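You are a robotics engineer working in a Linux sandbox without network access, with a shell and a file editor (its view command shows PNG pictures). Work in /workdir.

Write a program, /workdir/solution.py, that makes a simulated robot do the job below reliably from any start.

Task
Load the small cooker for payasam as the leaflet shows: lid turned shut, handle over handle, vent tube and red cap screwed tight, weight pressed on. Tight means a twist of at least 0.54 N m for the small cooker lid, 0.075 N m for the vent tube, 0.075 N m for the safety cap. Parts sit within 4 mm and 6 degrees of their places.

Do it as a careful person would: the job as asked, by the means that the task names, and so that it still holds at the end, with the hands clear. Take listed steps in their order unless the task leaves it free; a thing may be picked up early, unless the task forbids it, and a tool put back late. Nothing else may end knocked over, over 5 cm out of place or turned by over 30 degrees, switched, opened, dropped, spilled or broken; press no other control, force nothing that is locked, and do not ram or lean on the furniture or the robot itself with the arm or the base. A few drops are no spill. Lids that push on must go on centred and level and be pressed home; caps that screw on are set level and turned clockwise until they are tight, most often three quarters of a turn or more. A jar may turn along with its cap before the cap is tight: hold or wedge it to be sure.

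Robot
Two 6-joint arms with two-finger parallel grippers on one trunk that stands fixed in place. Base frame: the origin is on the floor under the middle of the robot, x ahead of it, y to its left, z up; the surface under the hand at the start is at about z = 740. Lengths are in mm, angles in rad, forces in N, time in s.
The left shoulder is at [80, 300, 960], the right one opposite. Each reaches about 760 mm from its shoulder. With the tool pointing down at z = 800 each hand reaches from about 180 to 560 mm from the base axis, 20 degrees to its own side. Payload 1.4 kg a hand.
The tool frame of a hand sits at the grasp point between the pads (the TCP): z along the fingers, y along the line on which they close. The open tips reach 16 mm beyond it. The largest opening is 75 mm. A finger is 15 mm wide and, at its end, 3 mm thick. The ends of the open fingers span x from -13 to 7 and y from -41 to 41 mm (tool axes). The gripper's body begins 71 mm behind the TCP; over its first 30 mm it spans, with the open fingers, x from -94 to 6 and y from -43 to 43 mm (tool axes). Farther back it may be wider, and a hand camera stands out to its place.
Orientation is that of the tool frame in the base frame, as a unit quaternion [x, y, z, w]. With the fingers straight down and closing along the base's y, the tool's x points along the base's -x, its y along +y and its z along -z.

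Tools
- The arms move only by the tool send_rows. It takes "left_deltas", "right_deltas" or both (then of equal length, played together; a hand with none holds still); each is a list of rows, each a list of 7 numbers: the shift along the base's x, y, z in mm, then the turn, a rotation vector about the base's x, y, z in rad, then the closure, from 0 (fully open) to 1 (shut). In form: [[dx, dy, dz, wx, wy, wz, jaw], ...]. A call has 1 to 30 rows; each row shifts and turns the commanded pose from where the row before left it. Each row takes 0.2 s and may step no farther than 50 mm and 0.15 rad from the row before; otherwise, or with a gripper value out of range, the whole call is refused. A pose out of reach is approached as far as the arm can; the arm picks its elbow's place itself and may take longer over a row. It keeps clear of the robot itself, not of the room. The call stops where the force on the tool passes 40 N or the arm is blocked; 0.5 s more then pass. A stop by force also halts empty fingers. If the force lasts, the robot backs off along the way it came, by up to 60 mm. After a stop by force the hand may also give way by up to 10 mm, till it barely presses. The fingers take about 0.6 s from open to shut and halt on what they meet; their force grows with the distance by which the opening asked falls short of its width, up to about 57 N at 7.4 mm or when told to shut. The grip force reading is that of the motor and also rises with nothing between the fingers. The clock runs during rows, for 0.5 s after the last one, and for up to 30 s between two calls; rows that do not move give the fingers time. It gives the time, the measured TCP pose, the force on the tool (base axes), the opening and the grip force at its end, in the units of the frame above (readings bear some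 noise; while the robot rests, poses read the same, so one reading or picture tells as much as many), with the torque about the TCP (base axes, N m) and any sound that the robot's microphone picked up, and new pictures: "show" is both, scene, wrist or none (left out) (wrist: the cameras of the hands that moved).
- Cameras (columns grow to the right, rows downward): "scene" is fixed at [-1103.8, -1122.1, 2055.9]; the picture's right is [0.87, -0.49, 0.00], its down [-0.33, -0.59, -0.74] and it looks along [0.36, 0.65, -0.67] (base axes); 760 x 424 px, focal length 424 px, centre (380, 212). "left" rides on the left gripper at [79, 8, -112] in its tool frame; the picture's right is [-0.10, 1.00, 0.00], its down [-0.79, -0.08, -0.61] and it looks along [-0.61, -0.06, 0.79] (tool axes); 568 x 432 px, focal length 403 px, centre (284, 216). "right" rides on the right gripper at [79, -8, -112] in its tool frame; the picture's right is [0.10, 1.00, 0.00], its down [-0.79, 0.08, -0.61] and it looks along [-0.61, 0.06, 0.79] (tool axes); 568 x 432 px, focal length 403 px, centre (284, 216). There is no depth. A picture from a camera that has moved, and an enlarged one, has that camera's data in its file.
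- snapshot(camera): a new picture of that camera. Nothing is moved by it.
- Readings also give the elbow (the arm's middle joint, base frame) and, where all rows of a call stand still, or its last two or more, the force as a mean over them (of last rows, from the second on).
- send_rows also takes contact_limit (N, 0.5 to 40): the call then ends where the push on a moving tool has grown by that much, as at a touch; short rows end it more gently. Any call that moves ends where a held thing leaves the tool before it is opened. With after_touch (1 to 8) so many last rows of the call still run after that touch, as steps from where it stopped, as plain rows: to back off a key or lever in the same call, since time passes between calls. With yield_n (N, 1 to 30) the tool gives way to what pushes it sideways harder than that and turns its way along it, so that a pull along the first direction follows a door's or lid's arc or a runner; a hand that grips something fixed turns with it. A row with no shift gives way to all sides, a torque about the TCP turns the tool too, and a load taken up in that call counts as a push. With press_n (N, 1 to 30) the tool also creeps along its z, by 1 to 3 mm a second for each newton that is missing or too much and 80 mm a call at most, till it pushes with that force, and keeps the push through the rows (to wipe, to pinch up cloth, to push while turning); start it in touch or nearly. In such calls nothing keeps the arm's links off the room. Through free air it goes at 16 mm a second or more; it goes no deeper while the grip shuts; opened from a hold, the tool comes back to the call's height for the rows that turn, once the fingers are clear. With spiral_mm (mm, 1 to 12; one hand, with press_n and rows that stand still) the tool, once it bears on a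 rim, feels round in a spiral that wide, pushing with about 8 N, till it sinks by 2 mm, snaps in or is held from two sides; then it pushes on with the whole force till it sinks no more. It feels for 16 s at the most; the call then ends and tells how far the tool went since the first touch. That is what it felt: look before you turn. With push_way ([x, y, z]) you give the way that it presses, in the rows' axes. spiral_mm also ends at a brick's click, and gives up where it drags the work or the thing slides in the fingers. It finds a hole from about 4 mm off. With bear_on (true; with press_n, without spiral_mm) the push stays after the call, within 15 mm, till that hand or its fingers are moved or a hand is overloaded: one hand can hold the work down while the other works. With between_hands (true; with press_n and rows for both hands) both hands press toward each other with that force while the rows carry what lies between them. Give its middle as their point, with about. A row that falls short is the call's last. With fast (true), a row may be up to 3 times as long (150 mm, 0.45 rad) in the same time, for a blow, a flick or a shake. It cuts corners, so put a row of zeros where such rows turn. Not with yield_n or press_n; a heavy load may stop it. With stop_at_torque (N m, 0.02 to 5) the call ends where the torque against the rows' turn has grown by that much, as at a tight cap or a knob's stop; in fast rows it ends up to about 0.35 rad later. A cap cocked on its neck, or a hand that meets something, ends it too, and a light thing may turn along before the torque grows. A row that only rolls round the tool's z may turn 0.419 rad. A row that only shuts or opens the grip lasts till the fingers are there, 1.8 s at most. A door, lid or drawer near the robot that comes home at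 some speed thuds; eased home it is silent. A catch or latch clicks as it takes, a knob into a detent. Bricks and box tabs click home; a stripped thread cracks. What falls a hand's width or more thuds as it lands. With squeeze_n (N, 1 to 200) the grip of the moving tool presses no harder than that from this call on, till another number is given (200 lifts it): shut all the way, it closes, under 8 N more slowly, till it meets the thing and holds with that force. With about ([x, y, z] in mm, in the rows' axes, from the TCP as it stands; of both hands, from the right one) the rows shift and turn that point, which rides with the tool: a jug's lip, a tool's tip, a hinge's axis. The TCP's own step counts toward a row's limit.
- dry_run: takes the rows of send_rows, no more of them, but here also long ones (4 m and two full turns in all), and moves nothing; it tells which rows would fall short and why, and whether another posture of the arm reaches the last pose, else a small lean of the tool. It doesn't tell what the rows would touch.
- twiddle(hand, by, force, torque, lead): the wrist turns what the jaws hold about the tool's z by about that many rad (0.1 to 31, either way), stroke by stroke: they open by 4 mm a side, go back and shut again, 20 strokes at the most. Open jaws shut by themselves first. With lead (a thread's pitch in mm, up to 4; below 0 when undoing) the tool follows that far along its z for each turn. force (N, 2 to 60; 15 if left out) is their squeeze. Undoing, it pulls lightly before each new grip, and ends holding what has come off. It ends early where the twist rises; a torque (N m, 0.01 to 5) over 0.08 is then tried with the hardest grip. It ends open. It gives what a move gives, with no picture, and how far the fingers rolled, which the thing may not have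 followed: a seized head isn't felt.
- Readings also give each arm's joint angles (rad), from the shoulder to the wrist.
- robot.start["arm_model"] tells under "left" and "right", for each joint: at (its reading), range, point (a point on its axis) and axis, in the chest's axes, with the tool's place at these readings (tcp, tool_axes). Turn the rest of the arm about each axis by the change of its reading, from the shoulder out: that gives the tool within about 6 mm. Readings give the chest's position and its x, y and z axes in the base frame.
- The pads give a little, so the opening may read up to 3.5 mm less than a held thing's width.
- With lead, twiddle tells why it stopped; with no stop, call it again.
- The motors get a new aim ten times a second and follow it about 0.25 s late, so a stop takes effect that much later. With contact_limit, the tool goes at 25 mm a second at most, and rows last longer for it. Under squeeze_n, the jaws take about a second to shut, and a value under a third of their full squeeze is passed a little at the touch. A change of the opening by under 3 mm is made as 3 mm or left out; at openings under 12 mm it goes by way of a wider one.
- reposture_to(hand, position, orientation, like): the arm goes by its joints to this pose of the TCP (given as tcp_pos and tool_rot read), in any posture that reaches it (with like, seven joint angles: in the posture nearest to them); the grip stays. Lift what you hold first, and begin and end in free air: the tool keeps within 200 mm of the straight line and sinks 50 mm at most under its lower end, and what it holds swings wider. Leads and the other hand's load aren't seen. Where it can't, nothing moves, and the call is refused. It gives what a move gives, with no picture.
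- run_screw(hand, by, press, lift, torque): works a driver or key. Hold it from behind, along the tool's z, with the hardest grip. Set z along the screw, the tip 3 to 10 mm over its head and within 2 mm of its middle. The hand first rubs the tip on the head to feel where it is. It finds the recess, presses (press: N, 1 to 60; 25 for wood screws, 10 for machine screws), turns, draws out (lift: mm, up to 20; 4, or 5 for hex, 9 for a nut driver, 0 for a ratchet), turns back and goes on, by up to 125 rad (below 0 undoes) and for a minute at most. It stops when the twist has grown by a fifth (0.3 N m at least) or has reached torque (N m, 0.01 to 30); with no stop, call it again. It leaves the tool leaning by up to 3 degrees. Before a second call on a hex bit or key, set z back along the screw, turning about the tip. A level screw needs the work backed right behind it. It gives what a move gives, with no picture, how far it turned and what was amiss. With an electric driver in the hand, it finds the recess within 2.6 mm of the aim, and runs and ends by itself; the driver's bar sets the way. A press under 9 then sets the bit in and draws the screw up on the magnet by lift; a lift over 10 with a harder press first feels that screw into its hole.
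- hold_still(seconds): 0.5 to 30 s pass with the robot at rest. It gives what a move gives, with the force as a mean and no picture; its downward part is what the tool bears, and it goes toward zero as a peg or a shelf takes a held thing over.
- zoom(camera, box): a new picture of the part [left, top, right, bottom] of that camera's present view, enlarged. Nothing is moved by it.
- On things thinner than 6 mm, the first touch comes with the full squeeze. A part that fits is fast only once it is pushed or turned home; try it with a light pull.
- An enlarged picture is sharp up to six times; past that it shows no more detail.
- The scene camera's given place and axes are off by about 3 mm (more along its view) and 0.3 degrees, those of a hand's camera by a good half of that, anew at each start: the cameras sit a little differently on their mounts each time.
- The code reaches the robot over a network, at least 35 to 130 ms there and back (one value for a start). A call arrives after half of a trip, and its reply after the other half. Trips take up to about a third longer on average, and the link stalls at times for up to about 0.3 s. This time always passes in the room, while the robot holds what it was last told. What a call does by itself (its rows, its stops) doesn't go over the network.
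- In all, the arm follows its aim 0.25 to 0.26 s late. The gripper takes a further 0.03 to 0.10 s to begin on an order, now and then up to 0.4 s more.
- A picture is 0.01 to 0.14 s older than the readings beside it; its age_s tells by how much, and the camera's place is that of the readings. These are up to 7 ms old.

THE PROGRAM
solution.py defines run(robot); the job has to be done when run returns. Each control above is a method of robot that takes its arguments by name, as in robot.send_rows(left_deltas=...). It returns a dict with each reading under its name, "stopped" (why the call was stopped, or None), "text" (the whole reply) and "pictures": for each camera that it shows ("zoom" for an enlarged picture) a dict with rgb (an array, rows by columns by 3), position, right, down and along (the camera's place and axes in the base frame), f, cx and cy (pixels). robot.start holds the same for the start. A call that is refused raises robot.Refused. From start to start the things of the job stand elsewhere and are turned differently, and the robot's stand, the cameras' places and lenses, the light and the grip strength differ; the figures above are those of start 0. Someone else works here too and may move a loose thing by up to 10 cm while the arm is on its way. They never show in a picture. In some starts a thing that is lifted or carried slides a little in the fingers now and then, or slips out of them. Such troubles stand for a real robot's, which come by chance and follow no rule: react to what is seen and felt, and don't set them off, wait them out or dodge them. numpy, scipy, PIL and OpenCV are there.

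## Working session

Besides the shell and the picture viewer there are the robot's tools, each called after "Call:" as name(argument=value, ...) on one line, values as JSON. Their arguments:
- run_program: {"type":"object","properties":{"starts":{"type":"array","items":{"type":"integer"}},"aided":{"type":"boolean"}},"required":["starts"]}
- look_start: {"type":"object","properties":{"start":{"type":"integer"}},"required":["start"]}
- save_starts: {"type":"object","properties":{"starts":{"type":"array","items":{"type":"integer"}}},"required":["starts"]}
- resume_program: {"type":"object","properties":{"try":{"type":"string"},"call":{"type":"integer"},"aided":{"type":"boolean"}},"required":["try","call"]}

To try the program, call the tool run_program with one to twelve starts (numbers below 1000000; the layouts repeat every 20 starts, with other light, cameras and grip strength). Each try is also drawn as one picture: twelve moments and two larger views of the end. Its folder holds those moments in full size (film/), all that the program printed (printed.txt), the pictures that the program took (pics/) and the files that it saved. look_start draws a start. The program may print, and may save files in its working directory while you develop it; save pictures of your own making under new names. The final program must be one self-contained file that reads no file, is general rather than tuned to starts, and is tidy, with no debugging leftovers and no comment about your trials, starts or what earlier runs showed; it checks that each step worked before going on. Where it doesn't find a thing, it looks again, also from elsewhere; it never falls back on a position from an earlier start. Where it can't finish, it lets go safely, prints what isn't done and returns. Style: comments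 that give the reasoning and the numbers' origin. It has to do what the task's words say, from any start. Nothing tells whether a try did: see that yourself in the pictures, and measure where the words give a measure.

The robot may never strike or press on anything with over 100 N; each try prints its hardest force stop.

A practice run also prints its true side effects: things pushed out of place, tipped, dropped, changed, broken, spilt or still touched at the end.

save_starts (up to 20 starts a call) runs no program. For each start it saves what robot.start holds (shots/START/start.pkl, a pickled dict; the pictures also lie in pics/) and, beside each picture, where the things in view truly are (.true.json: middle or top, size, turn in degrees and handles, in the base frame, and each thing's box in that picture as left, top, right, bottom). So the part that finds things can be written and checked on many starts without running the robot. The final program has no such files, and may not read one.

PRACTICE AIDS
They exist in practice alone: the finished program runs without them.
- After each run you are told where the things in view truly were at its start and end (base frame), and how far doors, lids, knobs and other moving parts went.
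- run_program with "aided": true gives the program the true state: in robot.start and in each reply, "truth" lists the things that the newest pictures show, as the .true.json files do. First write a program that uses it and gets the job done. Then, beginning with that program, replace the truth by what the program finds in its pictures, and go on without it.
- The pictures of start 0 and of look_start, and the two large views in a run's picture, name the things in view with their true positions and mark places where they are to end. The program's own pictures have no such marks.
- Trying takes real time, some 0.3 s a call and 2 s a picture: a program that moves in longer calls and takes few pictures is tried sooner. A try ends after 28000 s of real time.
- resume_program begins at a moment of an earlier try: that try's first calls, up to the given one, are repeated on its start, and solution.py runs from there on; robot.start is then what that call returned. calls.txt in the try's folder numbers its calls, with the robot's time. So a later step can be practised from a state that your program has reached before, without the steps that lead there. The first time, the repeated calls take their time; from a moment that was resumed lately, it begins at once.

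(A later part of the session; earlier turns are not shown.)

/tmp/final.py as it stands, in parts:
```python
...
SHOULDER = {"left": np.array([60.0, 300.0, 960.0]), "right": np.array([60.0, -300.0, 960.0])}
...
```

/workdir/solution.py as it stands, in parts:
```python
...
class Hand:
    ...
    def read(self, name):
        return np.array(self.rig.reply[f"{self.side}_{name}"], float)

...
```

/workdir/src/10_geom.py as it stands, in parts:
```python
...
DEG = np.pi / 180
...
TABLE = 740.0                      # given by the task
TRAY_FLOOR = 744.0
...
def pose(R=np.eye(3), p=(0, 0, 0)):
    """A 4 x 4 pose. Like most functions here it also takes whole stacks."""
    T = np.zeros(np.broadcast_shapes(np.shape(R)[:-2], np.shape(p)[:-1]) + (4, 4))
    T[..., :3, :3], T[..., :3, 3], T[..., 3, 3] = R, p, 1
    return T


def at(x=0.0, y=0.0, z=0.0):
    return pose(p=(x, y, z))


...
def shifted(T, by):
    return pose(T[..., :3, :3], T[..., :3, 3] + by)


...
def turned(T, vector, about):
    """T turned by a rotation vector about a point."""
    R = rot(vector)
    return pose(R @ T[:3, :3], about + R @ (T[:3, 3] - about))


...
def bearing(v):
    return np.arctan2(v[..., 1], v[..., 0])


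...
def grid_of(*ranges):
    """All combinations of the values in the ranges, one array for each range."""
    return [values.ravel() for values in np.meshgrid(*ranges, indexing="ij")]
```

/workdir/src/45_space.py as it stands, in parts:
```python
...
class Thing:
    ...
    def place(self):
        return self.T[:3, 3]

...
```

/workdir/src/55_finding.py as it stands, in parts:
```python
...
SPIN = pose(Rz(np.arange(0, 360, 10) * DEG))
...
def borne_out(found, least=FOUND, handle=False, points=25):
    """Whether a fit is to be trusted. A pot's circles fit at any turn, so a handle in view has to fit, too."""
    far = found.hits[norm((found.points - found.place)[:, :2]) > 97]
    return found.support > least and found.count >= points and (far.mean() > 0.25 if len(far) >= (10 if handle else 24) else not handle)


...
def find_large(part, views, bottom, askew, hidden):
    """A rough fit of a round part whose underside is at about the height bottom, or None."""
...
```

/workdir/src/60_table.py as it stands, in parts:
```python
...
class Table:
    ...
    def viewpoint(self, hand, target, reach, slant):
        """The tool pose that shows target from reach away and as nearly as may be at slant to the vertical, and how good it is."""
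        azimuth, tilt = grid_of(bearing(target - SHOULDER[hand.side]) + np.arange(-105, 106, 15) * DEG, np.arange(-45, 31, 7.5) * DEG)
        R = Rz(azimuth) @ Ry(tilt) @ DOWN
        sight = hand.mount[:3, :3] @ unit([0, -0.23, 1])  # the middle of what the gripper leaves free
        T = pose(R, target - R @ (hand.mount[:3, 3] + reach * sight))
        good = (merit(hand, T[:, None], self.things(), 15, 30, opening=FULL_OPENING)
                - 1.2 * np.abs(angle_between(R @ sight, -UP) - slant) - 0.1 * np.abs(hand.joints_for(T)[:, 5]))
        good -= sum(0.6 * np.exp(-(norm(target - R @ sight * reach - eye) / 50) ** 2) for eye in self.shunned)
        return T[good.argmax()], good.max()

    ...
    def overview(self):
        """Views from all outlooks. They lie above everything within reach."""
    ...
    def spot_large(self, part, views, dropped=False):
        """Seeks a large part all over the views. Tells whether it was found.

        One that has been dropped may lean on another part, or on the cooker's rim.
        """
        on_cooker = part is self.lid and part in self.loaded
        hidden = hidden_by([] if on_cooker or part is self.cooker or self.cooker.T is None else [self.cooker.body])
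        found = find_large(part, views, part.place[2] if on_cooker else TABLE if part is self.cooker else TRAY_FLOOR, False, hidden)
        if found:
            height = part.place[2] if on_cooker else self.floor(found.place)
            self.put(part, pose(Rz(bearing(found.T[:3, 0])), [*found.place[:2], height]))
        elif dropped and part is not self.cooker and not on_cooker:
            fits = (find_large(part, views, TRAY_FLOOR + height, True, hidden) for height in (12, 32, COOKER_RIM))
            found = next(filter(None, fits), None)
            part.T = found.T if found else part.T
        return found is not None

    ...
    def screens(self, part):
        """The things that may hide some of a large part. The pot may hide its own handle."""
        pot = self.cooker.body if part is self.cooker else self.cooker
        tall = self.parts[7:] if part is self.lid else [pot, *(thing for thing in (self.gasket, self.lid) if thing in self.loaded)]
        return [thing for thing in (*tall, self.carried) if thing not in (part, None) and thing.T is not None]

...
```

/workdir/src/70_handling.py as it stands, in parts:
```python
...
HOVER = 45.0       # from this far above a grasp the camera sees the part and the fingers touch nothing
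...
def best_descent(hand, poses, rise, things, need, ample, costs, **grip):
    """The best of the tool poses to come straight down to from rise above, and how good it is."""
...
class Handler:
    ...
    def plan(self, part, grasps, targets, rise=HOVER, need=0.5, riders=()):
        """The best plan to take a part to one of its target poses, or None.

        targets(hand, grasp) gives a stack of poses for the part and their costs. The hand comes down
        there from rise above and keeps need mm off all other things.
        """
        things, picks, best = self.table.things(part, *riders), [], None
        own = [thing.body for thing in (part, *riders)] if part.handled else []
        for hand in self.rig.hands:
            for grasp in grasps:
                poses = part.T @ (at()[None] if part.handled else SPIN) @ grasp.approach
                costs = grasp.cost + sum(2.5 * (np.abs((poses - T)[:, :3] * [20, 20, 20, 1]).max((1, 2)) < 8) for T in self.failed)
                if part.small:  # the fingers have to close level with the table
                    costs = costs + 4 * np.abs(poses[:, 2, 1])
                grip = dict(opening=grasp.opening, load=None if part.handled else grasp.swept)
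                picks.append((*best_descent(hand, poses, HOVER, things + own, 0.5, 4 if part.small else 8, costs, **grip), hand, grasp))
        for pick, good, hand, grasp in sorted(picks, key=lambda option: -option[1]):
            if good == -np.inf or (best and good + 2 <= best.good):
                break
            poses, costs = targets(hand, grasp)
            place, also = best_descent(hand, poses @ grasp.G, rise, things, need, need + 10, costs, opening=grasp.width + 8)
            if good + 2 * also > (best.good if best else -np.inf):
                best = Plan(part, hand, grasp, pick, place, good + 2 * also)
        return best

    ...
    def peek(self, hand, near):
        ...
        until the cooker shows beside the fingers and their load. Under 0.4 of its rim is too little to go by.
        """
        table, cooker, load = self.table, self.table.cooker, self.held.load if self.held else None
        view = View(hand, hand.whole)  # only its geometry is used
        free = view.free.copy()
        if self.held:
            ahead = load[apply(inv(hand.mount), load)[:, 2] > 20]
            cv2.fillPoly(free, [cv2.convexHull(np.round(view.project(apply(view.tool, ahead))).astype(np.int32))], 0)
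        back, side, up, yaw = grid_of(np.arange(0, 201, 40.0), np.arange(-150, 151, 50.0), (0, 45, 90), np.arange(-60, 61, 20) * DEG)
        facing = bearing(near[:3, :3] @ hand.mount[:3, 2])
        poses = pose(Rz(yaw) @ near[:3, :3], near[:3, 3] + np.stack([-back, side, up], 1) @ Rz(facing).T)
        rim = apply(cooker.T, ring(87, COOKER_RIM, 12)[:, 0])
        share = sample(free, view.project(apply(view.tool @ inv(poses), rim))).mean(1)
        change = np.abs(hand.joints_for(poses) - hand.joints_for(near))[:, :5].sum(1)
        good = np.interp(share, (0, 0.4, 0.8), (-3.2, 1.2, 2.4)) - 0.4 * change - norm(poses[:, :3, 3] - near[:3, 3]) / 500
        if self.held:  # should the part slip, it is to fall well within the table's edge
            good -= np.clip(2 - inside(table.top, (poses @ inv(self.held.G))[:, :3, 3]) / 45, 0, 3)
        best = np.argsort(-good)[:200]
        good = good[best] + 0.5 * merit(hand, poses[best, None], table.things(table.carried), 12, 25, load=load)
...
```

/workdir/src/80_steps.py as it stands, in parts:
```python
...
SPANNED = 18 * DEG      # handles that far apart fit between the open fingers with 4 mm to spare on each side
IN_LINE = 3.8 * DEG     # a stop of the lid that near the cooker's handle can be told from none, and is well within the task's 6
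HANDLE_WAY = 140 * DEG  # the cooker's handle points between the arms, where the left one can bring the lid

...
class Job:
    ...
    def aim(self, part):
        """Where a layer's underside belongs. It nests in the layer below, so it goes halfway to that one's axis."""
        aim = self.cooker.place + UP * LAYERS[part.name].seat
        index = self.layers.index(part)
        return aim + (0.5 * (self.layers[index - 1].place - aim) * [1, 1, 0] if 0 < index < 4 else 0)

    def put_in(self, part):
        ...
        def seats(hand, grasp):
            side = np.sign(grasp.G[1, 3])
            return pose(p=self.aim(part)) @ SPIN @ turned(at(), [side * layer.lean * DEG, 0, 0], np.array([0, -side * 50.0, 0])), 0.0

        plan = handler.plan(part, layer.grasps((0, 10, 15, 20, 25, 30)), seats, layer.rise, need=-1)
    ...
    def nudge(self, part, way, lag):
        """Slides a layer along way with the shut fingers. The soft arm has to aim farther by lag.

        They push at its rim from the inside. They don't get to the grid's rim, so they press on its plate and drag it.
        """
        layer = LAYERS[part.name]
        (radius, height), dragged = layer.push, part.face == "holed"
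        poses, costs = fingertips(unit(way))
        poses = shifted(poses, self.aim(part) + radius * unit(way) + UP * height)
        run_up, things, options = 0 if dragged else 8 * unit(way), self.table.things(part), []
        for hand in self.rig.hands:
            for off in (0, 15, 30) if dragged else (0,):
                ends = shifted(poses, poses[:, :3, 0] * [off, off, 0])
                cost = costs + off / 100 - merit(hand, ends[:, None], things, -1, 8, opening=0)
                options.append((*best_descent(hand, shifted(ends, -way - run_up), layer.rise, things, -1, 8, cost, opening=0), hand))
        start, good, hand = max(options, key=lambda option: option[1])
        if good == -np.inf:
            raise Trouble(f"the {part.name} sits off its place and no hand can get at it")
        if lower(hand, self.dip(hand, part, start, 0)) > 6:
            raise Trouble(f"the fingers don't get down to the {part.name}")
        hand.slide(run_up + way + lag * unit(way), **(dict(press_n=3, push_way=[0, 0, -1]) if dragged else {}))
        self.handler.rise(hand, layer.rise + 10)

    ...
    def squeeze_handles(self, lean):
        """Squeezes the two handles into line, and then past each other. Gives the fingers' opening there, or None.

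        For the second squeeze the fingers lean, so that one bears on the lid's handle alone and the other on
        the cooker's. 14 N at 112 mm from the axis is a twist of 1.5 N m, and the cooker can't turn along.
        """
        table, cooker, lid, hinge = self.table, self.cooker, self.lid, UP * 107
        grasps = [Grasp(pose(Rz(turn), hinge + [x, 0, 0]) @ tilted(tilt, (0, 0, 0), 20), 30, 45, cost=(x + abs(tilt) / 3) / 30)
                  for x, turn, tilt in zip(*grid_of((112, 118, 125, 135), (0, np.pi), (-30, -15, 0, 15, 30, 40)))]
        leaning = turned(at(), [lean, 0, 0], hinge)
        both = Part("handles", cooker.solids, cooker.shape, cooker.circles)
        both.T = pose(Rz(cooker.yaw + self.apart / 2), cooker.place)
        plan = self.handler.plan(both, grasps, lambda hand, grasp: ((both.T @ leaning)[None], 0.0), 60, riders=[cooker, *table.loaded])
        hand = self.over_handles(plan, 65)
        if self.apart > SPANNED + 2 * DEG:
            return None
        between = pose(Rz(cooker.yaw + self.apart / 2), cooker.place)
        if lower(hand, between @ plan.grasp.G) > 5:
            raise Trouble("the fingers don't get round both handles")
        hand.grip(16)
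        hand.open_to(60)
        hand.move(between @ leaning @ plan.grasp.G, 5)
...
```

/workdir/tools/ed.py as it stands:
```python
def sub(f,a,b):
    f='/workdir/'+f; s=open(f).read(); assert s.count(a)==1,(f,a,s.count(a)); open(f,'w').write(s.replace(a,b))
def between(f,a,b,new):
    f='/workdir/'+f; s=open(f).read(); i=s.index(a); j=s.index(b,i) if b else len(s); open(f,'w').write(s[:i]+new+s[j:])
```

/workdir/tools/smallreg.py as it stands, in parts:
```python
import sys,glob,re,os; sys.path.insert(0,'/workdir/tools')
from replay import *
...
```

```bash
cd /workdir && sed -n '1,/^class Fit/p' src/30_vision.py; cat src/40_calib.py; sed -n '111,$p' src/45_space.py
```

```text
# ---------------------------------------------------------------- pictures

# A finger's outline as the hand camera sees it, in the tool frame with y counted from the pad:
# up the front edge on the outside, and up the back edge on the inside.
FINGER_FRONT = np.array([[7, 3.1, 10], [7, 4.2, 3.7], [7, 6, -4.9], [7, 8.4, -16], [7, 13, -25], [7, 16, -34],
                         [7, 19, -40], [7, 21.5, -48], [7, 23, -53], [7, 23, -71]], float)
FINGER_BACK = np.array([[3, 0, 16.4], [-7, 0, 14], [-12.7, 0, 8.6], [-19, 0, 0], [-25, 0, -13], [-33, 0, -26],
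                        [-45, 0, -42], [-60, 0, -60]], float)
RACK_ROW = 332  # the gripper's body fills the picture below this row


def sample(image, uv):
    """Bilinear lookup at points (..., 2); zero outside the image."""
    flat = np.asarray(uv, np.float32).reshape(-1, 2)
    padded = np.zeros(((len(flat) // 1024 + 1) * 1024, 2), np.float32)
    padded[:len(flat)] = flat
    out = cv2.remap(image, padded.reshape(-1, 1024, 2), None, cv2.INTER_LINEAR)
    return out.reshape((-1,) + image.shape[2:])[:len(flat)].reshape(np.shape(uv)[:-1] + image.shape[2:])


def blurred(image, sigma):
    return cv2.GaussianBlur(image, (0, 0), sigma)


class View:
    """A hand camera's picture with the joint angles at which it was taken.

    The maps made from it take many times its memory, so only the latest ones are kept.
    """

    def __init__(self, hand, picture):
        self.hand, self.joints, self.opening = hand, hand.joints, hand.width
        self.pixels, self.whole = picture["rgb"], hand.whole
        self.f, self.centre = picture["f"], np.array([picture["cx"], picture["cy"]]) - 0.5
        self.update()

    @property
    def rgb(self):
        return self.pixels.astype(np.float32)

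    def update(self):
        """Takes over the hand's newest calibration."""
        self.tool = self.hand.tool_at(self.joints)
        self.camera = self.tool @ self.hand.mount
        self.eye = self.camera[:3, 3]
        self.free = self._not_gripper()

    def _not_gripper(self):
        free = np.ones(self.pixels.shape[:2], np.uint8)
        scale = self.f / self.whole["f"]
        free[max(0, int(self.centre[1] + (RACK_ROW - self.whole["cy"]) * scale)):] = 0
        for s in (1, -1):
            outline = np.vstack([FINGER_FRONT[::-1], FINGER_BACK, [[7, 0, -71]]]) + [0, self.opening / 2, 0]
            polygon = np.round(self.project(apply(self.tool, outline * [1, s, 1]))).astype(np.int32)
            cv2.fillPoly(free, [polygon], 0)
            cv2.polylines(free, [polygon], True, 0, int(10 * scale))
        free[[0, 1, -2, -1]], free[:, [0, 1, -2, -1]] = 0, 0
        return free.astype(np.float32)

    def project(self, points):
        local = (points - self.eye) @ self.camera[:3, :3]
        return self.f * local[..., :2] / np.maximum(local[..., 2:], 1.0) + self.centre

    def local_rays(self, uv):
        return np.concatenate([(uv - self.centre) / self.f, np.ones(np.shape(uv)[:-1] + (1,))], -1)

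    def pixels_per_mm(self, point):
        return self.f / max((point - self.eye) @ self.camera[:3, 2], 1.0)

    def sees(self, points):
        return sample(self.free, self.project(points)) > 0.99

    def greenness(self, sigma=0.8):
        """(G - R) / (G + R): about 0.2 on the trays, -0.16 on the wood and 0 on steel and rubber."""
        c = blurred(self.rgb, sigma)
        return (c[..., 1] - c[..., 0]) / (c[..., 1] + c[..., 0] + 8)

    @lru_cache(1)
    def slopes(self):
        """How each colour changes along the rows and along the columns. The square root evens out edges in light and shade."""
        root = np.sqrt(blurred(self.rgb, 0.7) + 4)
        return cv2.Scharr(root, -1, 1, 0) / 32, cv2.Scharr(root, -1, 0, 1) / 32

    @lru_cache(10)
    def edge_map(self, sigma):
        """Edge strength (0 to 1) times the cosine and sine of twice the edge's angle, blurred if sigma is over half a pixel."""
        if sigma > 0.5:
            return blurred(self.edge_map(0.5), sigma)
        gx, gy = self.slopes()
        xx, yy, xy = (gx * gx).sum(2), (gy * gy).sum(2), (gx * gy).sum(2)
        return np.dstack([xx - yy, 2 * xy]) * (self.free / (xx + yy + 0.6))[..., None]

    @lru_cache(2)
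    def edges_by_way(self, size):
        """For each of twelve directions, the strength of the best edge that runs about that way in a disc of size pixels."""
        edges, disc = self.edge_map(0.5), cv2.getStructuringElement(cv2.MORPH_ELLIPSE, (size, size))
        strength = norm(edges)
        ways = heading(np.arange(12) * np.pi / 6)[:, :2]
        return np.array([cv2.dilate(strength * (edges @ way > 0.85 * strength), disc) for way in ways])

    def agreement(self, points, tangents, blur_mm):
        """How well the picture's edges lie along the given ones, point by point."""
        uv = self.project(points)
        t = unit(self.project(points + tangents) - uv)
        sigma = max(blur_mm * self.pixels_per_mm(points.reshape(-1, 3).mean(0)), 0.5)
        found = sample(self.edge_map(2.0 ** round(np.log2(sigma))), uv)
        return found[..., 0] * (t[..., 1] ** 2 - t[..., 0] ** 2) - found[..., 1] * 2 * t[..., 0] * t[..., 1]

    def closeness(self, points, tangents, reach_mm):
        """Point by point the strength of the best edge within reach that runs about the given way.

        Unlike agreement, this makes no more of a bundle of streaks than of one outline.
        """
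        size = 2 * int(reach_mm * self.pixels_per_mm(points.reshape(-1, 3).mean(0))) + 1
        uv = self.project(points)
        twice = 2 * bearing(self.project(points + tangents) - uv) + np.pi
        u, v = np.moveaxis(np.clip(np.round(uv), 0, np.array(self.free.shape[::-1]) - 1).astype(int), -1, 0)
        return self.edges_by_way(size)[np.round(twice / (np.pi / 6)).astype(int) % 12, v, u]

    def nearest_edges(self, points, tangents, window):
        """For each point the edge found across it within window pixels: its place, normal and whether there is one."""
        uv = self.project(points)
        t = unit(self.project(points + tangents) - uv)
        normal = np.stack([t[:, 1], -t[:, 0]], 1)
        steps = np.arange(-window - 0.5, window + 0.75, 0.5)
        across = uv[:, None] + normal[:, None] * steps[:, None]
        gx, gy = (sample(slope, across) for slope in self.slopes())
        g = cv2.GaussianBlur(norm(gx * normal[:, None, :1] + gy * normal[:, None, 1:]), (3, 1), 0)
        peak = (g[:, 1:-1] > g[:, 2:]) & (g[:, 1:-1] >= g[:, :-2]) & (g[:, 1:-1] > 0.3)
        merit = peak * np.sqrt(g[:, 1:-1]) * np.exp(-(steps[1:-1] / window) ** 2)
        k, rows = merit.argmax(1) + 1, np.arange(len(uv))
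        a, b, c = g[rows, k - 1], g[rows, k], g[rows, k + 1]
        offset = steps[k] + 0.25 * (a - c) / np.minimum(a - 2 * b + c, -1e-6)
        return uv + normal * offset[:, None], normal, merit.max(1) > 0


# ---------------------------------------------------------------- fitting shapes to edges
# A shape is a function of the eye's place in the thing's own frame. It gives the points and
# tangents of the edges seen from there, as an array (n, 2, 3).

def ring(radius, z=0.0, spacing=5.0, centre=(0, 0)):
    a = np.linspace(0, 2 * np.pi, max(24, int(2 * np.pi * radius / spacing)), endpoint=False)
    return np.stack([radius * heading(a) + [*centre, z], heading(a + np.pi / 2)], 1)


def segment(a, b, spacing=4.0):
    a, b = np.array(a, float), np.array(b, float)
    n = max(2, int(norm(b - a) / spacing))
    return np.stack([a + (b - a) * ((np.arange(n) + 0.5) / n)[:, None], np.tile(unit(b - a), (n, 1))], 1)


def polyline(points, spacing=4.0):
    return np.concatenate([segment(a, b, spacing) for a, b in zip(points[:-1], points[1:])])


def seen_edges(shape, view, T, hidden):
    edges = shape(apply(inv(T), view.eye))
    points, tangents = apply(T, edges[:, 0]), edges[:, 1] @ T[:3, :3].T
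    keep = view.sees(points)
    if hidden is not None:
        keep &= ~hidden(view, points)
    return points[keep], tangents[keep]


class Fit:


# ---------------------------------------------------------------- calibration

TRAY_HALF, TRAY_CORNER, TRAY_RIM = np.array([150.0, 210.0]), 15.0, 750.0
HOME = {"left": np.array([308.0, 300.0, 1010.0]), "right": np.array([308.0, -300.0, 1010.0])}


def tray_outline(view):
    """Rays to the points of a picture where green borders on wood."""
    green = view.greenness()
    contours, _ = cv2.findContours((green > 0.02).astype(np.uint8), cv2.RETR_LIST, cv2.CHAIN_APPROX_NONE)
    uv = np.concatenate([np.zeros((0, 2))] + [c[::6, 0] for c in contours if len(c) > 60])
    if not len(uv):
        return np.zeros((0, 3))
    inward = unit(sample(np.dstack(np.gradient(blurred(green, 2))[::-1]), uv))
    keep = sample(cv2.erode(view.free, np.ones((9, 9))), uv) > 0.99
    for distance in (3, 12):
        keep &= (sample(green, uv + distance * inward) > 0.1) & (sample(green, uv - 0.8 * distance * inward) < -0.06)
    for _ in range(2):
        rise = np.maximum(sample(green, uv + 0.5 * inward) - sample(green, uv - 0.5 * inward), 0.02)
        uv = uv - inward * np.clip((sample(green, uv) - 0.02) / rise, -1, 1)[:, None]
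    return view.local_rays(uv[keep])


def outside_tray(points, tray, inset=0.0):
    """Signed distance of points from the outline of a tray (x, y, yaw), seen from above."""
    local = np.abs((points[..., :2] - tray[:2]) @ Rz(tray[2])[:2, :2]) - (TRAY_HALF - TRAY_CORNER - inset)
    return norm(np.maximum(local, 0)) + np.minimum(local.max(-1), 0) - TRAY_CORNER


def outline_misses(camera, rays, trays):
    """By what angle the rays miss the nearer tray's outline: its rim, or its foot if that shows."""
    d = rays @ camera[:3, :3].T
    rim, foot = ((z - camera[2, 3]) / np.minimum(d[:, 2], -0.05) for z in (TRAY_RIM, TABLE))
    misses = np.array([np.minimum(outside_tray(camera[:3, 3] + d * rim[:, None], tray) / rim,
                                  outside_tray(camera[:3, 3] + d * foot[:, None], tray, 1.7) / foot) for tray in trays])
    return misses[np.abs(misses).argmin(0), np.arange(len(rays))]


def rough_tray(views, side):
    """Middle of the tray on that hand's side: where a tray's area covers the most green."""
    xs, ys = np.arange(100, 900, 10.0), np.arange(-900, 900, 10.0)
    ground = np.stack([*np.meshgrid(xs, ys, indexing="ij"), np.full((len(xs), len(ys)), TRAY_FLOOR)], -1)
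    votes = np.zeros(ground.shape[:2], np.float32)
    for view in views:
        green = sample(view.greenness() * view.free, view.project(ground))
        votes += 1.0 * (green > 0.1) - 1.0 * (green < -0.1)
    cover = cv2.blur(np.sign(votes), (42, 30))
    cover[:, (ys < 0) if side == "left" else (ys > -100)] = 0
    i, j = np.unravel_index(blurred(cover, 1.5).argmax(), cover.shape)
    if cover[i, j] < 0.1:
        raise Trouble(f"no tray in sight on the {side}")
    return np.array([xs[i], ys[j], 0.0])


def calibrate_mount(hand, views):
    """Finds how the camera sits on its mount from where it sees the open fingers."""
    seen = [FINGER_FRONT[:-1], FINGER_BACK[:3]]
    outline = np.concatenate([polyline((part + [0, FULL_OPENING / 2, 0]) * [1, s, 1], 2.0)
                              for part in seen for s in (1, -1)])
    frames = [copy(view) for view in views]
    for frame in frames:  # the same pictures, taken in the tool's frame and with the fingers not masked
        frame.camera, frame.eye, frame.free = hand.mount, hand.mount[:3, 3], np.ones_like(frame.free)
    found = fit(lambda eye: outline, frames, np.eye(4), (1.2, 1.2, 1.2), (0.1, 0.1, 0.1), about=hand.mount[:3, 3])
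    hand.mount = inv(found.T) @ hand.mount


def calibrate(rig, views, trays):
    """Fits both arms' joint offsets and the trays' places to the outlines in the views.

    Gives the trays and the median miss in pixels. The priors follow the task's words: the wrist
    is off by degrees, the tool's place only by millimetres, least so in the starting posture.
    """
    outlines = [tray_outline(view) for view in views]
    spread = np.array([0.5, 0.5, 0.5, 4, 4, 4]) * DEG
    mounts = [hand.mount for hand in rig.hands]
    homes = [inverse(hand.side, pose(DOWN, HOME[hand.side])) for hand in rig.hands]

    def take(x):
        for hand, own, mount, home in zip(rig.hands, x[:28].reshape(2, 14), mounts, homes):
            hand.offsets = own[:6] * spread
            tilt = pose(rot([*(DEG * own[6:8]), 0]))
            place = (tilt @ forward(hand.side, home + hand.offsets))[:3, 3]
            hand.stand = shifted(tilt, HOME[hand.side] - place + 2.5 * own[8:11])
            hand.mount, hand.drift = mount @ pose(rot(0.15 * DEG * own[11:])), 0.0
        return np.array(trays) + x[28:].reshape(2, 3) * [50, 50, 0.1]

    def misses(x):
        placed = take(x)
        return [view.f * outline_misses(view.hand.tool_at(view.joints) @ view.hand.mount, rays, placed)
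                for view, rays in zip(views, outlines)]

    def cost(x, scale):
        # All points of a view share its pose's error, so a view counts as about eight readings.
        robust = [np.sign(m) * np.sqrt(np.log1p((m / scale) ** 2) * 8 / max(len(m), 40)) for m in misses(x)]
        return np.concatenate(robust + [x * min(1.0, 3.0 / scale)])

    x = np.zeros(34)
    for scale in (30, 10, 3, 1):
        x = least_squares(cost, x, args=(scale,), method="lm", max_nfev=8 * 35).x
    worst = max(np.median(np.abs(np.concatenate([m for m, view in zip(misses(x), views) if view.hand is hand])))
                for hand in rig.hands)
    for view in views:
        view.update()
    return take(x), worst


def hidden_by(things):
    """A test of which points of a shape lie behind the things."""
    def hidden(view, points):
        sight, blocked = unit(view.eye - points), np.zeros(len(points), bool)
        for thing in things:
            # Each line of sight is tried over the stretch where it is at the thing's height.
            heights = apply(thing.T, thing.corners)[:, 2]
            low, high = (np.maximum((z - points[:, 2]) / np.maximum(sight[:, 2], 0.1), 4) for z in (heights.min(), heights.max()))
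            ray = points + sight * np.linspace(low, high, 60)[..., None]
            blocked |= distance(thing.solids, thing.T, ray).min(0) < 0.5
        return blocked
    return hidden


def merit(hand, ways, things, need, ample=10.0, **grip):
    """How good each of the ways (a stack of pose sequences) is: 1 for ample room and reach, -inf if it fails."""
    margin = hand.margin(ways).min(-1)
    room = np.full(margin.shape, -np.inf)
    reached = margin > 0.04
    if reached.any():
        room[reached] = clearance(hand, ways[reached], things, **grip).min(-1)
    good = 0.4 * np.minimum(margin / 0.25, 1) + 0.6 * np.minimum((room - need) / (ample - need), 1)
    return np.where(room >= need, good, -np.inf)


def by_joints(hand, A, B):
    a, b = hand.joints_for(A), hand.joints_for(B)
    n = int(np.abs(b - a).max() / 0.07) + 1
    return hand.tool_at(a + (b - a) * np.arange(1, n + 1)[:, None] / n)


def lifted(hand, T, z):
    """T raised to the height z and drawn in toward the shoulder as far as the reach demands."""
    inward = unit((SHOULDER[hand.side] - T[:3, 3]) * [1, 1, 0])
    options = shifted(raised(T, max(0, z - T[2, 3])), inward * np.arange(0, 300, 15)[:, None])
    reached = hand.margin(options) > 0.06
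    return options[reached.argmax()] if reached.any() else T


def route(hand, goal, things, load=None, upright=None):
    """Legs of a free way from the present pose to goal.

    upright is a direction in the tool frame that has to keep pointing up. Long ways lead over the
    cooker's height where they can, since things may have been moved since they were seen.
    """
    start, things = hand.tool, things + arm_things(hand.rig.other(hand))
    ends = np.array([start, goal])
    at_ends = clearance(hand, ends, things, load=load).min() - 1, hand.margin(ends).min() - 0.01

    def fits(leg, need, margin):
        return (hand.margin(leg).min() > margin and clearance(hand, leg, things, load=load).min() >= need
                and (upright is None or angle_between(leg[:, :3, :3] @ upright, UP).max() < 25 * DEG))

    def aside(T):
        """T stepped aside to where there is most room to rise, as from under the cooker's flange."""
        options = shifted(T, 35 * heading(np.arange(8) * np.pi / 4))
        room = np.min([clearance(hand, raised(options, height), things, load=load) for height in range(0, 121, 30)], 0)
        return options[np.where(hand.margin(options) > 0.04, room, -np.inf).argmax()]

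    def detours():
        if norm(gap(start, goal)[0]) < 130:
            yield []
        for z in (915, 960, 1010):
            up, over = lifted(hand, start, z), lifted(hand, goal, z)
            yield from ([up, over], [raised(start, 25), up, over, raised(goal, 25)], [up], [over])
        yield []
        for out, back in (aside(start), goal), (start, aside(goal)), (aside(start), aside(goal)):
            yield from ([out, lifted(hand, out, z), lifted(hand, back, z), back] for z in (915, 960, 1010))
        yield from ([lifted(hand, start, z), PARKED[hand.side], lifted(hand, goal, z)] for z in (915, 1010, 0))

    for wanted in np.minimum([(22, 0.05), (22, 0.01), (4, 0.01)], at_ends):  # room in mm, and margin of the joints
        for stops in detours():
            legs = []
            for A, B in zip([start] + stops, stops + [goal]):
                legs.append(next((leg for leg in (line(A, B, 25.0, 0.08), by_joints(hand, A, B)) if fits(leg, *wanted)), None))
                if legs[-1] is None:
                    break
            else:
                return legs
    raise Trouble(f"no free way for the {hand.side} hand")
```

```bash
cd /workdir && cat > /tmp/e.py <<'E'
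import sys; sys.path.insert(0,'/workdir/tools')
from ed import *
sub('src/55_finding.py','''    return found.support > least and found.count >= points and (far.mean() > 0.25 if len(far) >= (10 if handle else 24) else not handle)
''','''    handle_fits = far.mean() > 0.25 if len(far) >= (10 if handle else 24) else not handle
    return found.support > least and found.count >= points and handle_fits
''')
f='src/60_table.py'
sub(f,'''        """The tool pose that shows target from reach away and as nearly as may be at slant to the vertical, and how good it is."""
        azimuth, tilt = grid_of(bearing(target - SHOULDER[hand.side]) + np.arange(-105, 106, 15) * DEG, np.arange(-45, 31, 7.5) * DEG)
''','''        """The tool pose that shows target from reach away and at about slant to the vertical, and how good it is."""
        outward = bearing(target - SHOULDER[hand.side])
        azimuth, tilt = grid_of(outward + np.arange(-105, 106, 15) * DEG, np.arange(-45, 31, 7.5) * DEG)
''')
sub(f,'''        found = find_large(part, views, part.place[2] if on_cooker else TABLE if part is self.cooker else TRAY_FLOOR, False, hidden)
''','''        bottom = part.place[2] if on_cooker else TABLE if part is self.cooker else TRAY_FLOOR
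        found = find_large(part, views, bottom, False, hidden)
''')
sub(f,'''        tall = self.parts[7:] if part is self.lid else [pot, *(thing for thing in (self.gasket, self.lid) if thing in self.loaded)]
''','''        on_rim = [thing for thing in (self.gasket, self.lid) if thing in self.loaded]
        tall = self.parts[7:] if part is self.lid else [pot, *on_rim]
''') if False else None
f='src/70_handling.py'
sub(f,'''                costs = grasp.cost + sum(2.5 * (np.abs((poses - T)[:, :3] * [20, 20, 20, 1]).max((1, 2)) < 8) for T in self.failed)
''','''                tried = sum(np.abs((poses - T)[:, :3] * [20, 20, 20, 1]).max((1, 2)) < 8 for T in self.failed)
                costs = grasp.cost + 2.5 * tried
''')
sub(f,'''                picks.append((*best_descent(hand, poses, HOVER, things + own, 0.5, 4 if part.small else 8, costs, **grip), hand, grasp))
''','''                pick, good = best_descent(hand, poses, HOVER, things + own, 0.5, 4 if part.small else 8, costs, **grip)
                picks.append((pick, good, hand, grasp))
''')
sub(f,'''        back, side, up, yaw = grid_of(np.arange(0, 201, 40.0), np.arange(-150, 151, 50.0), (0, 45, 90), np.arange(-60, 61, 20) * DEG)
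''','''        back, side, up, yaw = grid_of(np.arange(0, 201, 40.0), np.arange(-150, 151, 50.0), (0, 45, 90),
                                      np.arange(-60, 61, 20) * DEG)
''')
f='src/80_steps.py'
sub(f,'''            return pose(p=self.aim(part)) @ SPIN @ turned(at(), [side * layer.lean * DEG, 0, 0], np.array([0, -side * 50.0, 0])), 0.0
''','''            leaning = turned(at(), [side * layer.lean * DEG, 0, 0], np.array([0, -side * 50.0, 0]))
            return pose(p=self.aim(part)) @ SPIN @ leaning, 0.0
''')
sub(f,'''                options.append((*best_descent(hand, shifted(ends, -way - run_up), layer.rise, things, -1, 8, cost, opening=0), hand))
''','''                starts = shifted(ends, -way - run_up)
                options.append((*best_descent(hand, starts, layer.rise, things, -1, 8, cost, opening=0), hand))
''')
sub(f,'''        plan = self.handler.plan(both, grasps, lambda hand, grasp: ((both.T @ leaning)[None], 0.0), 60, riders=[cooker, *table.loaded])
''','''        riders = [cooker, *table.loaded]
        plan = self.handler.plan(both, grasps, lambda hand, grasp: ((both.T @ leaning)[None], 0.0), 60, riders=riders)
''')
sub(f,'''        the cooker's. 14 N at 112 mm from the axis is a twist of 1.5 N m, and the cooker can't turn along.
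''','''        the cooker's, which thus can't turn along. 14 N at 112 mm from the axis is 1.5 N m, well over what is asked.
''')
sub(f,'''IN_LINE = 3.8 * DEG     # a stop of the lid that near the cooker's handle can be told from none, and is well within the task's 6
''','''IN_LINE = 3.8 * DEG     # a stop that near the cooker's handle can be told from none, and is within the task's 6 degrees
''')
E
python3 /tmp/e.py; awk 'length>130 {print FILENAME": "FNR": "$0}' src/*.py
```

```text
src/60_table.py: 194:         tall = self.parts[7:] if part is self.lid else [pot, *(thing for thing in (self.gasket, self.lid) if thing in self.loaded)]
src/60_table.py: 259:                 if not (near and view and self.spot_large(part, [view], True)) and not self.spot_large(part, self.overview(), True):
```

```bash
cd /workdir && cat > /tmp/e.py <<'E'
import sys; sys.path.insert(0,'/workdir/tools')
from ed import *
f='src/60_table.py'
sub(f,'''        tall = self.parts[7:] if part is self.lid else [pot, *(thing for thing in (self.gasket, self.lid) if thing in self.loaded)]
''','''        on_rim = [thing for thing in (self.gasket, self.lid) if thing in self.loaded]
        tall = self.parts[7:] if part is self.lid else [pot, *on_rim]
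''')
sub(f,'''                if not (near and view and self.spot_large(part, [view], True)) and not self.spot_large(part, self.overview(), True):
''','''                close_by = near and view and self.spot_large(part, [view], True)
                if not (close_by or self.spot_large(part, self.overview(), True)):
''')
E
python3 /tmp/e.py; cat src/*.py > solution.py && python3 -m py_compile solution.py && cp solution.py final_v3.py && diff final_v2.py solution.py | grep -c '^[<>]'; grep -n -i "start [0-9]\|trial\|debug\|open(\|pickle\|truth" solution.py; python3 - <<'E'
import ast,re
s=open('/workdir/solution.py').read(); t=ast.parse(s)
names=[n.name for n in ast.walk(t) if isinstance(n,(ast.FunctionDef,ast.ClassDef))]+[x.id for n in t.body if isinstance(n,ast.Assign) for g in n.targets for x in ast.walk(g) if isinstance(x,ast.Name)]
print('unused',[n for n in names if len(re.findall(r'\b'+n+r'\b',s))<2])
E
```

```text
39
556:        trials = x + self.random.standard_normal((count, 6)) @ scatter.T
557:        turn = (Rotation.from_rotvec(trials[:, 3:]).as_matrix() @ rot(x[3:]).T).transpose(0, 2, 1)
558:        score, blur, edges = -0.002 * ((trials / self.spread) ** 2).sum(1), self.grain, self.edges(x)
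562:            moved = (points[::stride] - self.about - x[:3]) @ turn + self.about + trials[:, None, :3]
565:        return trials[np.argsort(-score)], blur
601:        trials, starts = self.ranked(first, np.diag(reach), 1500, 0.0)[0][:40], [first]
602:        for trial in trials:
603:            if len(starts) < 4 and min(norm((trial - start)[:2]) for start in starts) > 2 * self.grain:
604:                starts.append(self.narrow(trial, np.diag(0.3 * reach), 2))
1159:    trials, fits = np.random.default_rng(0).standard_normal((30000, 6)), []
1160:    score = sample(nearness, view.project(apply(placed(trials), HOLES))).sum(1)
1161:    for x in trials[np.argsort(-score)[:6]]:
unused []
```

Call:
run_program(starts=[223,224,225,226,227,228,229,231])

```text
start 223: the program ran to its end; ended at 1341 s after 642 calls; force stops 0; side effects: none; picture: runs/076_start223/film.png
truly, at the start (base frame, mm): small cooker middle [445.0, -80.0, 801.0], turned 180.0 degrees; cooker grid middle [536.0, 119.0, 753.0], turned 87.0 degrees; dal pan middle [358.0, -262.0, 762.0], turned 90.0 degrees; jaggery pan middle [508.0, -261.0, 762.0], turned 90.0 degrees; pan cover middle [376.0, 129.0, 757.0], turned 87.0 degrees; rubber gasket middle [435.0, -501.0, 749.0], turned 90.0 degrees; small cooker lid middle [468.0, 321.0, 769.0], turned -93.0 degrees; vent tube middle [561.0, -349.0, 754.0], turned 112.0 degrees; safety cap middle [485.0, -382.0, 751.0], turned 134.0 degrees; whistle weight middle [389.0, -383.0, 756.0], turned -176.0 degrees; green tray middle [434.0, -401.0, 746.0], turned -90.0 degrees; green tray middle [464.0, 264.0, 746.0], turned -93.0 degrees
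truly, at the end (base frame, mm): small cooker middle [329.0, -31.0, 801.0], turned 113.0 degrees; small cooker lid middle [327.0, -26.0, 877.0], turned 113.0 degrees; vent tube middle [346.0, -71.0, 909.0], turned 172.0 degrees; safety cap middle [366.0, -118.0, 901.0], turned -101.0 degrees; whistle weight middle [346.0, -71.0, 929.0], turned 7.0 degrees; green tray middle [434.0, -401.0, 746.0], turned -90.0 degrees; green tray middle [464.0, 264.0, 746.0], turned -93.0 degrees
Trouble: the lid is not where it was.
Done.

start 224: the program ran to its end; ended at 1690 s after 832 calls; force stops 0; side effects: none; picture: runs/076_start224/film.png
truly, at the start (base frame, mm): small cooker middle [483.0, -162.0, 801.0], turned 180.0 degrees; cooker grid middle [550.0, 33.0, 753.0], turned 92.0 degrees; dal pan middle [410.0, -365.0, 762.0], turned 90.0 degrees; jaggery pan middle [560.0, -365.0, 762.0], turned 90.0 degrees; pan cover middle [390.0, 29.0, 757.0], turned 92.0 degrees; rubber gasket middle [485.0, -605.0, 749.0], turned 90.0 degrees; small cooker lid middle [464.0, 228.0, 769.0], turned -88.0 degrees; vent tube middle [718.0, -436.0, 750.0], turned 152.0 degrees; safety cap middle [353.0, -445.0, 751.0], turned -99.0 degrees; whistle weight middle [421.0, -466.0, 756.0], turned -176.0 degrees; green tray middle [466.0, 171.0, 746.0], turned -88.0 degrees; green tray middle [485.0, -505.0, 746.0], turned -90.0 degrees
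truly, at the end (base frame, mm): small cooker middle [364.0, -90.0, 801.0], turned 114.0 degrees; small cooker lid middle [362.0, -85.0, 877.0], turned 115.0 degrees; vent tube middle [382.0, -129.0, 909.0], turned -5.0 degrees; safety cap middle [403.0, -176.0, 901.0], turned 17.0 degrees; whistle weight middle [382.0, -129.0, 929.0], turned -141.0 degrees; green tray middle [485.0, -505.0, 746.0], turned -90.0 degrees; green tray middle [466.0, 171.0, 746.0], turned -88.0 degrees
Trouble: the fingers met something beside the vent tube.
Trouble: the fingers met something beside the vent tube.
Done.

start 225: the program ran to its end; ended at 1474 s after 696 calls; force stops 0; side effects: none; picture: runs/076_start225/film.png
truly, at the start (base frame, mm): small cooker middle [475.0, -120.0, 801.0], turned 0.0 degrees; cooker grid middle [510.0, 59.0, 753.0], turned 88.0 degrees; dal pan middle [364.0, -331.0, 762.0], turned -1.0 degrees; jaggery pan middle [502.0, -315.0, 762.0], turned 91.0 degrees; pan cover middle [350.0, 66.0, 757.0], turned 88.0 degrees; rubber gasket middle [429.0, -556.0, 749.0], turned 91.0 degrees; small cooker lid middle [446.0, 304.0, 769.0], turned 145.0 degrees; vent tube middle [616.0, -420.0, 750.0], turned -162.0 degrees; safety cap middle [319.0, -492.0, 751.0], turned -170.0 degrees; whistle weight middle [467.0, -426.0, 756.0], turned -108.0 degrees; green tray middle [436.0, 203.0, 746.0], turned -92.0 degrees; green tray middle [428.0, -456.0, 746.0], turned -89.0 degrees
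truly, at the end (base frame, mm): small cooker middle [309.0, -63.0, 801.0], turned 131.0 degrees; small cooker lid middle [306.0, -58.0, 877.0], turned 130.0 degrees; vent tube middle [337.0, -95.0, 909.0], turned 28.0 degrees; safety cap middle [371.0, -134.0, 901.0], turned -30.0 degrees; whistle weight middle [337.0, -95.0, 929.0], turned -41.0 degrees; green tray middle [428.0, -456.0, 746.0], turned -89.0 degrees; green tray middle [436.0, 203.0, 746.0], turned -92.0 degrees
Trouble: the grid slipped out of the fingers.
Done.

start 226: the program ran to its end; ended at 1498 s after 674 calls; force stops 0; side effects: none; picture: runs/076_start226/film.png
truly, at the start (base frame, mm): small cooker middle [420.0, -178.0, 801.0], turned 178.0 degrees; cooker grid middle [522.0, 6.0, 753.0], turned 91.0 degrees; dal pan middle [360.0, -365.0, 762.0], turned 90.0 degrees; jaggery pan middle [510.0, -365.0, 762.0], turned 90.0 degrees; pan cover middle [362.0, 3.0, 757.0], turned 91.0 degrees; rubber gasket middle [435.0, -605.0, 749.0], turned 90.0 degrees; small cooker lid middle [437.0, 201.0, 769.0], turned -89.0 degrees; vent tube middle [567.0, -447.0, 754.0], turned 124.0 degrees; safety cap middle [383.0, -451.0, 751.0], turned -130.0 degrees; whistle weight middle [271.0, -458.0, 752.0], turned 80.0 degrees; green tray middle [439.0, 144.0, 746.0], turned -89.0 degrees; green tray middle [435.0, -505.0, 746.0], turned -90.0 degrees
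truly, at the end (base frame, mm): small cooker middle [326.0, -122.0, 801.0], turned 112.0 degrees; small cooker lid middle [325.0, -117.0, 877.0], turned 111.0 degrees; vent tube middle [342.0, -162.0, 909.0], turned -95.0 degrees; whistle weight middle [342.0, -162.0, 929.0], turned -31.0 degrees; green tray middle [435.0, -505.0, 746.0], turned -90.0 degrees; green tray middle [439.0, 144.0, 746.0], turned -89.0 degrees
Trouble: the grid slipped out of the fingers.
Done.

start 227: the program ran to its end; ended at 1465 s after 693 calls; force stops 0; side effects: none; picture: runs/076_start227/film.png
truly, at the start (base frame, mm): small cooker middle [497.0, -123.0, 801.0], turned -174.0 degrees; cooker grid middle [574.0, 73.0, 753.0], turned 85.0 degrees; dal pan middle [410.0, -315.0, 762.0], turned 90.0 degrees; jaggery pan middle [560.0, -315.0, 762.0], turned 90.0 degrees; pan cover middle [414.0, 87.0, 757.0], turned 85.0 degrees; rubber gasket middle [544.0, -556.0, 749.0], turned -2.0 degrees; small cooker lid middle [511.0, 277.0, 769.0], turned -95.0 degrees; vent tube middle [607.0, -403.0, 754.0], turned -72.0 degrees; safety cap middle [515.0, -439.0, 751.0], turned 170.0 degrees; whistle weight middle [392.0, -513.0, 756.0], turned -59.0 degrees; green tray middle [485.0, -455.0, 746.0], turned -90.0 degrees; green tray middle [506.0, 220.0, 746.0], turned -95.0 degrees
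truly, at the end (base frame, mm): small cooker middle [345.0, -48.0, 801.0], turned 132.0 degrees; small cooker lid middle [341.0, -45.0, 877.0], turned 134.0 degrees; vent tube middle [374.0, -80.0, 909.0], turned -47.0 degrees; safety cap middle [410.0, -117.0, 901.0], turned -111.0 degrees; whistle weight middle [374.0, -80.0, 929.0], turned -108.0 degrees; green tray middle [485.0, -455.0, 746.0], turned -90.0 degrees; green tray middle [506.0, 220.0, 746.0], turned -95.0 degrees
Trouble: the weight slipped out of the fingers.
Done.

start 228: the program ran to its end; ended at 1586 s after 764 calls; force stops 0; side effects: none; picture: runs/076_start228/film.png
truly, at the start (base frame, mm): small cooker middle [505.0, -131.0, 801.0], turned 179.0 degrees; cooker grid middle [592.0, 79.0, 753.0], turned 95.0 degrees; dal pan middle [441.0, -322.0, 762.0], turned -96.0 degrees; jaggery pan middle [577.0, -302.0, 762.0], turned 2.0 degrees; pan cover middle [433.0, 66.0, 757.0], turned 95.0 degrees; rubber gasket middle [485.0, -555.0, 749.0], turned 90.0 degrees; small cooker lid middle [497.0, 269.0, 769.0], turned -85.0 degrees; vent tube middle [655.0, -491.0, 750.0], turned -23.0 degrees; safety cap middle [372.0, -535.0, 751.0], turned 83.0 degrees; whistle weight middle [310.0, -331.0, 752.0], turned -99.0 degrees; green tray middle [485.0, -455.0, 746.0], turned -90.0 degrees; green tray middle [502.0, 212.0, 746.0], turned -85.0 degrees
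truly, at the end (base frame, mm): small cooker middle [356.0, -50.0, 801.0], turned 116.0 degrees; small cooker lid middle [353.0, -46.0, 877.0], turned 117.0 degrees; vent tube middle [375.0, -88.0, 909.0], turned -55.0 degrees; whistle weight middle [375.0, -88.0, 929.0], turned -113.0 degrees; green tray middle [486.0, -455.0, 746.0], turned -90.0 degrees; green tray middle [502.0, 212.0, 746.0], turned -85.0 degrees
Trouble: the left hand would have to go beyond its reach.
Trouble: the vent tube slipped out of the fingers.
Trouble: the vent tube slipped out of the fingers.
Done.

start 229: the program ran to its end; ended at 1696 s after 812 calls; force stops 0; side effects: none; picture: runs/076_start229/film.png
truly, at the start (base frame, mm): small cooker middle [429.0, -182.0, 801.0], turned -178.0 degrees; cooker grid middle [522.0, 12.0, 753.0], turned 86.0 degrees; dal pan middle [360.0, -365.0, 762.0], turned 90.0 degrees; jaggery pan middle [510.0, -365.0, 762.0], turned 90.0 degrees; pan cover middle [362.0, 24.0, 757.0], turned 86.0 degrees; rubber gasket middle [435.0, -605.0, 749.0], turned 90.0 degrees; small cooker lid middle [456.0, 215.0, 769.0], turned -94.0 degrees; vent tube middle [647.0, -436.0, 750.0], turned 164.0 degrees; safety cap middle [272.0, -440.0, 747.0], turned 39.0 degrees; whistle weight middle [392.0, -481.0, 756.0], turned -43.0 degrees; green tray middle [452.0, 158.0, 746.0], turned -94.0 degrees; green tray middle [435.0, -505.0, 746.0], turned -90.0 degrees
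truly, at the end (base frame, mm): small cooker middle [325.0, -98.0, 801.0], turned 121.0 degrees; small cooker lid middle [321.0, -94.0, 877.0], turned 122.0 degrees; vent tube middle [347.0, -135.0, 909.0], turned 2.0 degrees; whistle weight middle [347.0, -135.0, 929.0], turned -72.0 degrees; green tray middle [435.0, -505.0, 746.0], turned -90.0 degrees; green tray middle [452.0, 158.0, 746.0], turned -94.0 degrees
Trouble: the dal pan slipped out of the fingers.
Done.

start 231: the program ran to its end; ended at 1349 s after 645 calls; force stops 0; side effects: none; picture: runs/076_start231/film.png
truly, at the start (base frame, mm): small cooker middle [486.0, -133.0, 801.0], turned 180.0 degrees; cooker grid middle [586.0, 73.0, 753.0], turned 95.0 degrees; dal pan middle [416.0, -314.0, 762.0], turned -66.0 degrees; jaggery pan middle [556.0, -321.0, 762.0], turned 89.0 degrees; pan cover middle [426.0, 58.0, 757.0], turned 95.0 degrees; rubber gasket middle [478.0, -560.0, 749.0], turned 89.0 degrees; small cooker lid middle [487.0, 262.0, 769.0], turned -85.0 degrees; vent tube middle [689.0, -373.0, 750.0], turned -145.0 degrees; safety cap middle [480.0, -425.0, 751.0], turned 89.0 degrees; whistle weight middle [359.0, -506.0, 756.0], turned 13.0 degrees; green tray middle [480.0, -460.0, 746.0], turned -91.0 degrees; green tray middle [493.0, 205.0, 746.0], turned -85.0 degrees
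truly, at the end (base frame, mm): small cooker middle [368.0, -68.0, 801.0], turned 118.0 degrees; small cooker lid middle [365.0, -64.0, 877.0], turned 118.0 degrees; vent tube middle [388.0, -106.0, 909.0], turned -27.0 degrees; whistle weight middle [388.0, -106.0, 929.0], turned -28.0 degrees; green tray middle [480.0, -460.0, 746.0], turned -91.0 degrees; green tray middle [493.0, 205.0, 746.0], turned -85.0 degrees
Done.
```

```bash
cd /workdir; cmp solution.py final_v3.py && echo same; python3 tools/stages.py 076_start223 076_start224 076_start225 076_start226; cp pics/a.png pics/s1.png; python3 tools/stages.py 076_start227 076_start228 076_start229 076_start231; cp pics/a.png pics/s2.png
```

```text
same
076_start223 ---yybbb----r
076_start224 ------yybb----rrrr-rrrrrrrrrr
076_start225 -----yybb-----r
076_start226 ------yybb----rrrrrrr
076_start227 -----yybb----
  stages not told apart
076_start228 ----yybb-----
  stages not told apart
076_start229 -------yyybb--b--rrrrrrrrr
076_start231 ----yyybb----rrrrrrr
```

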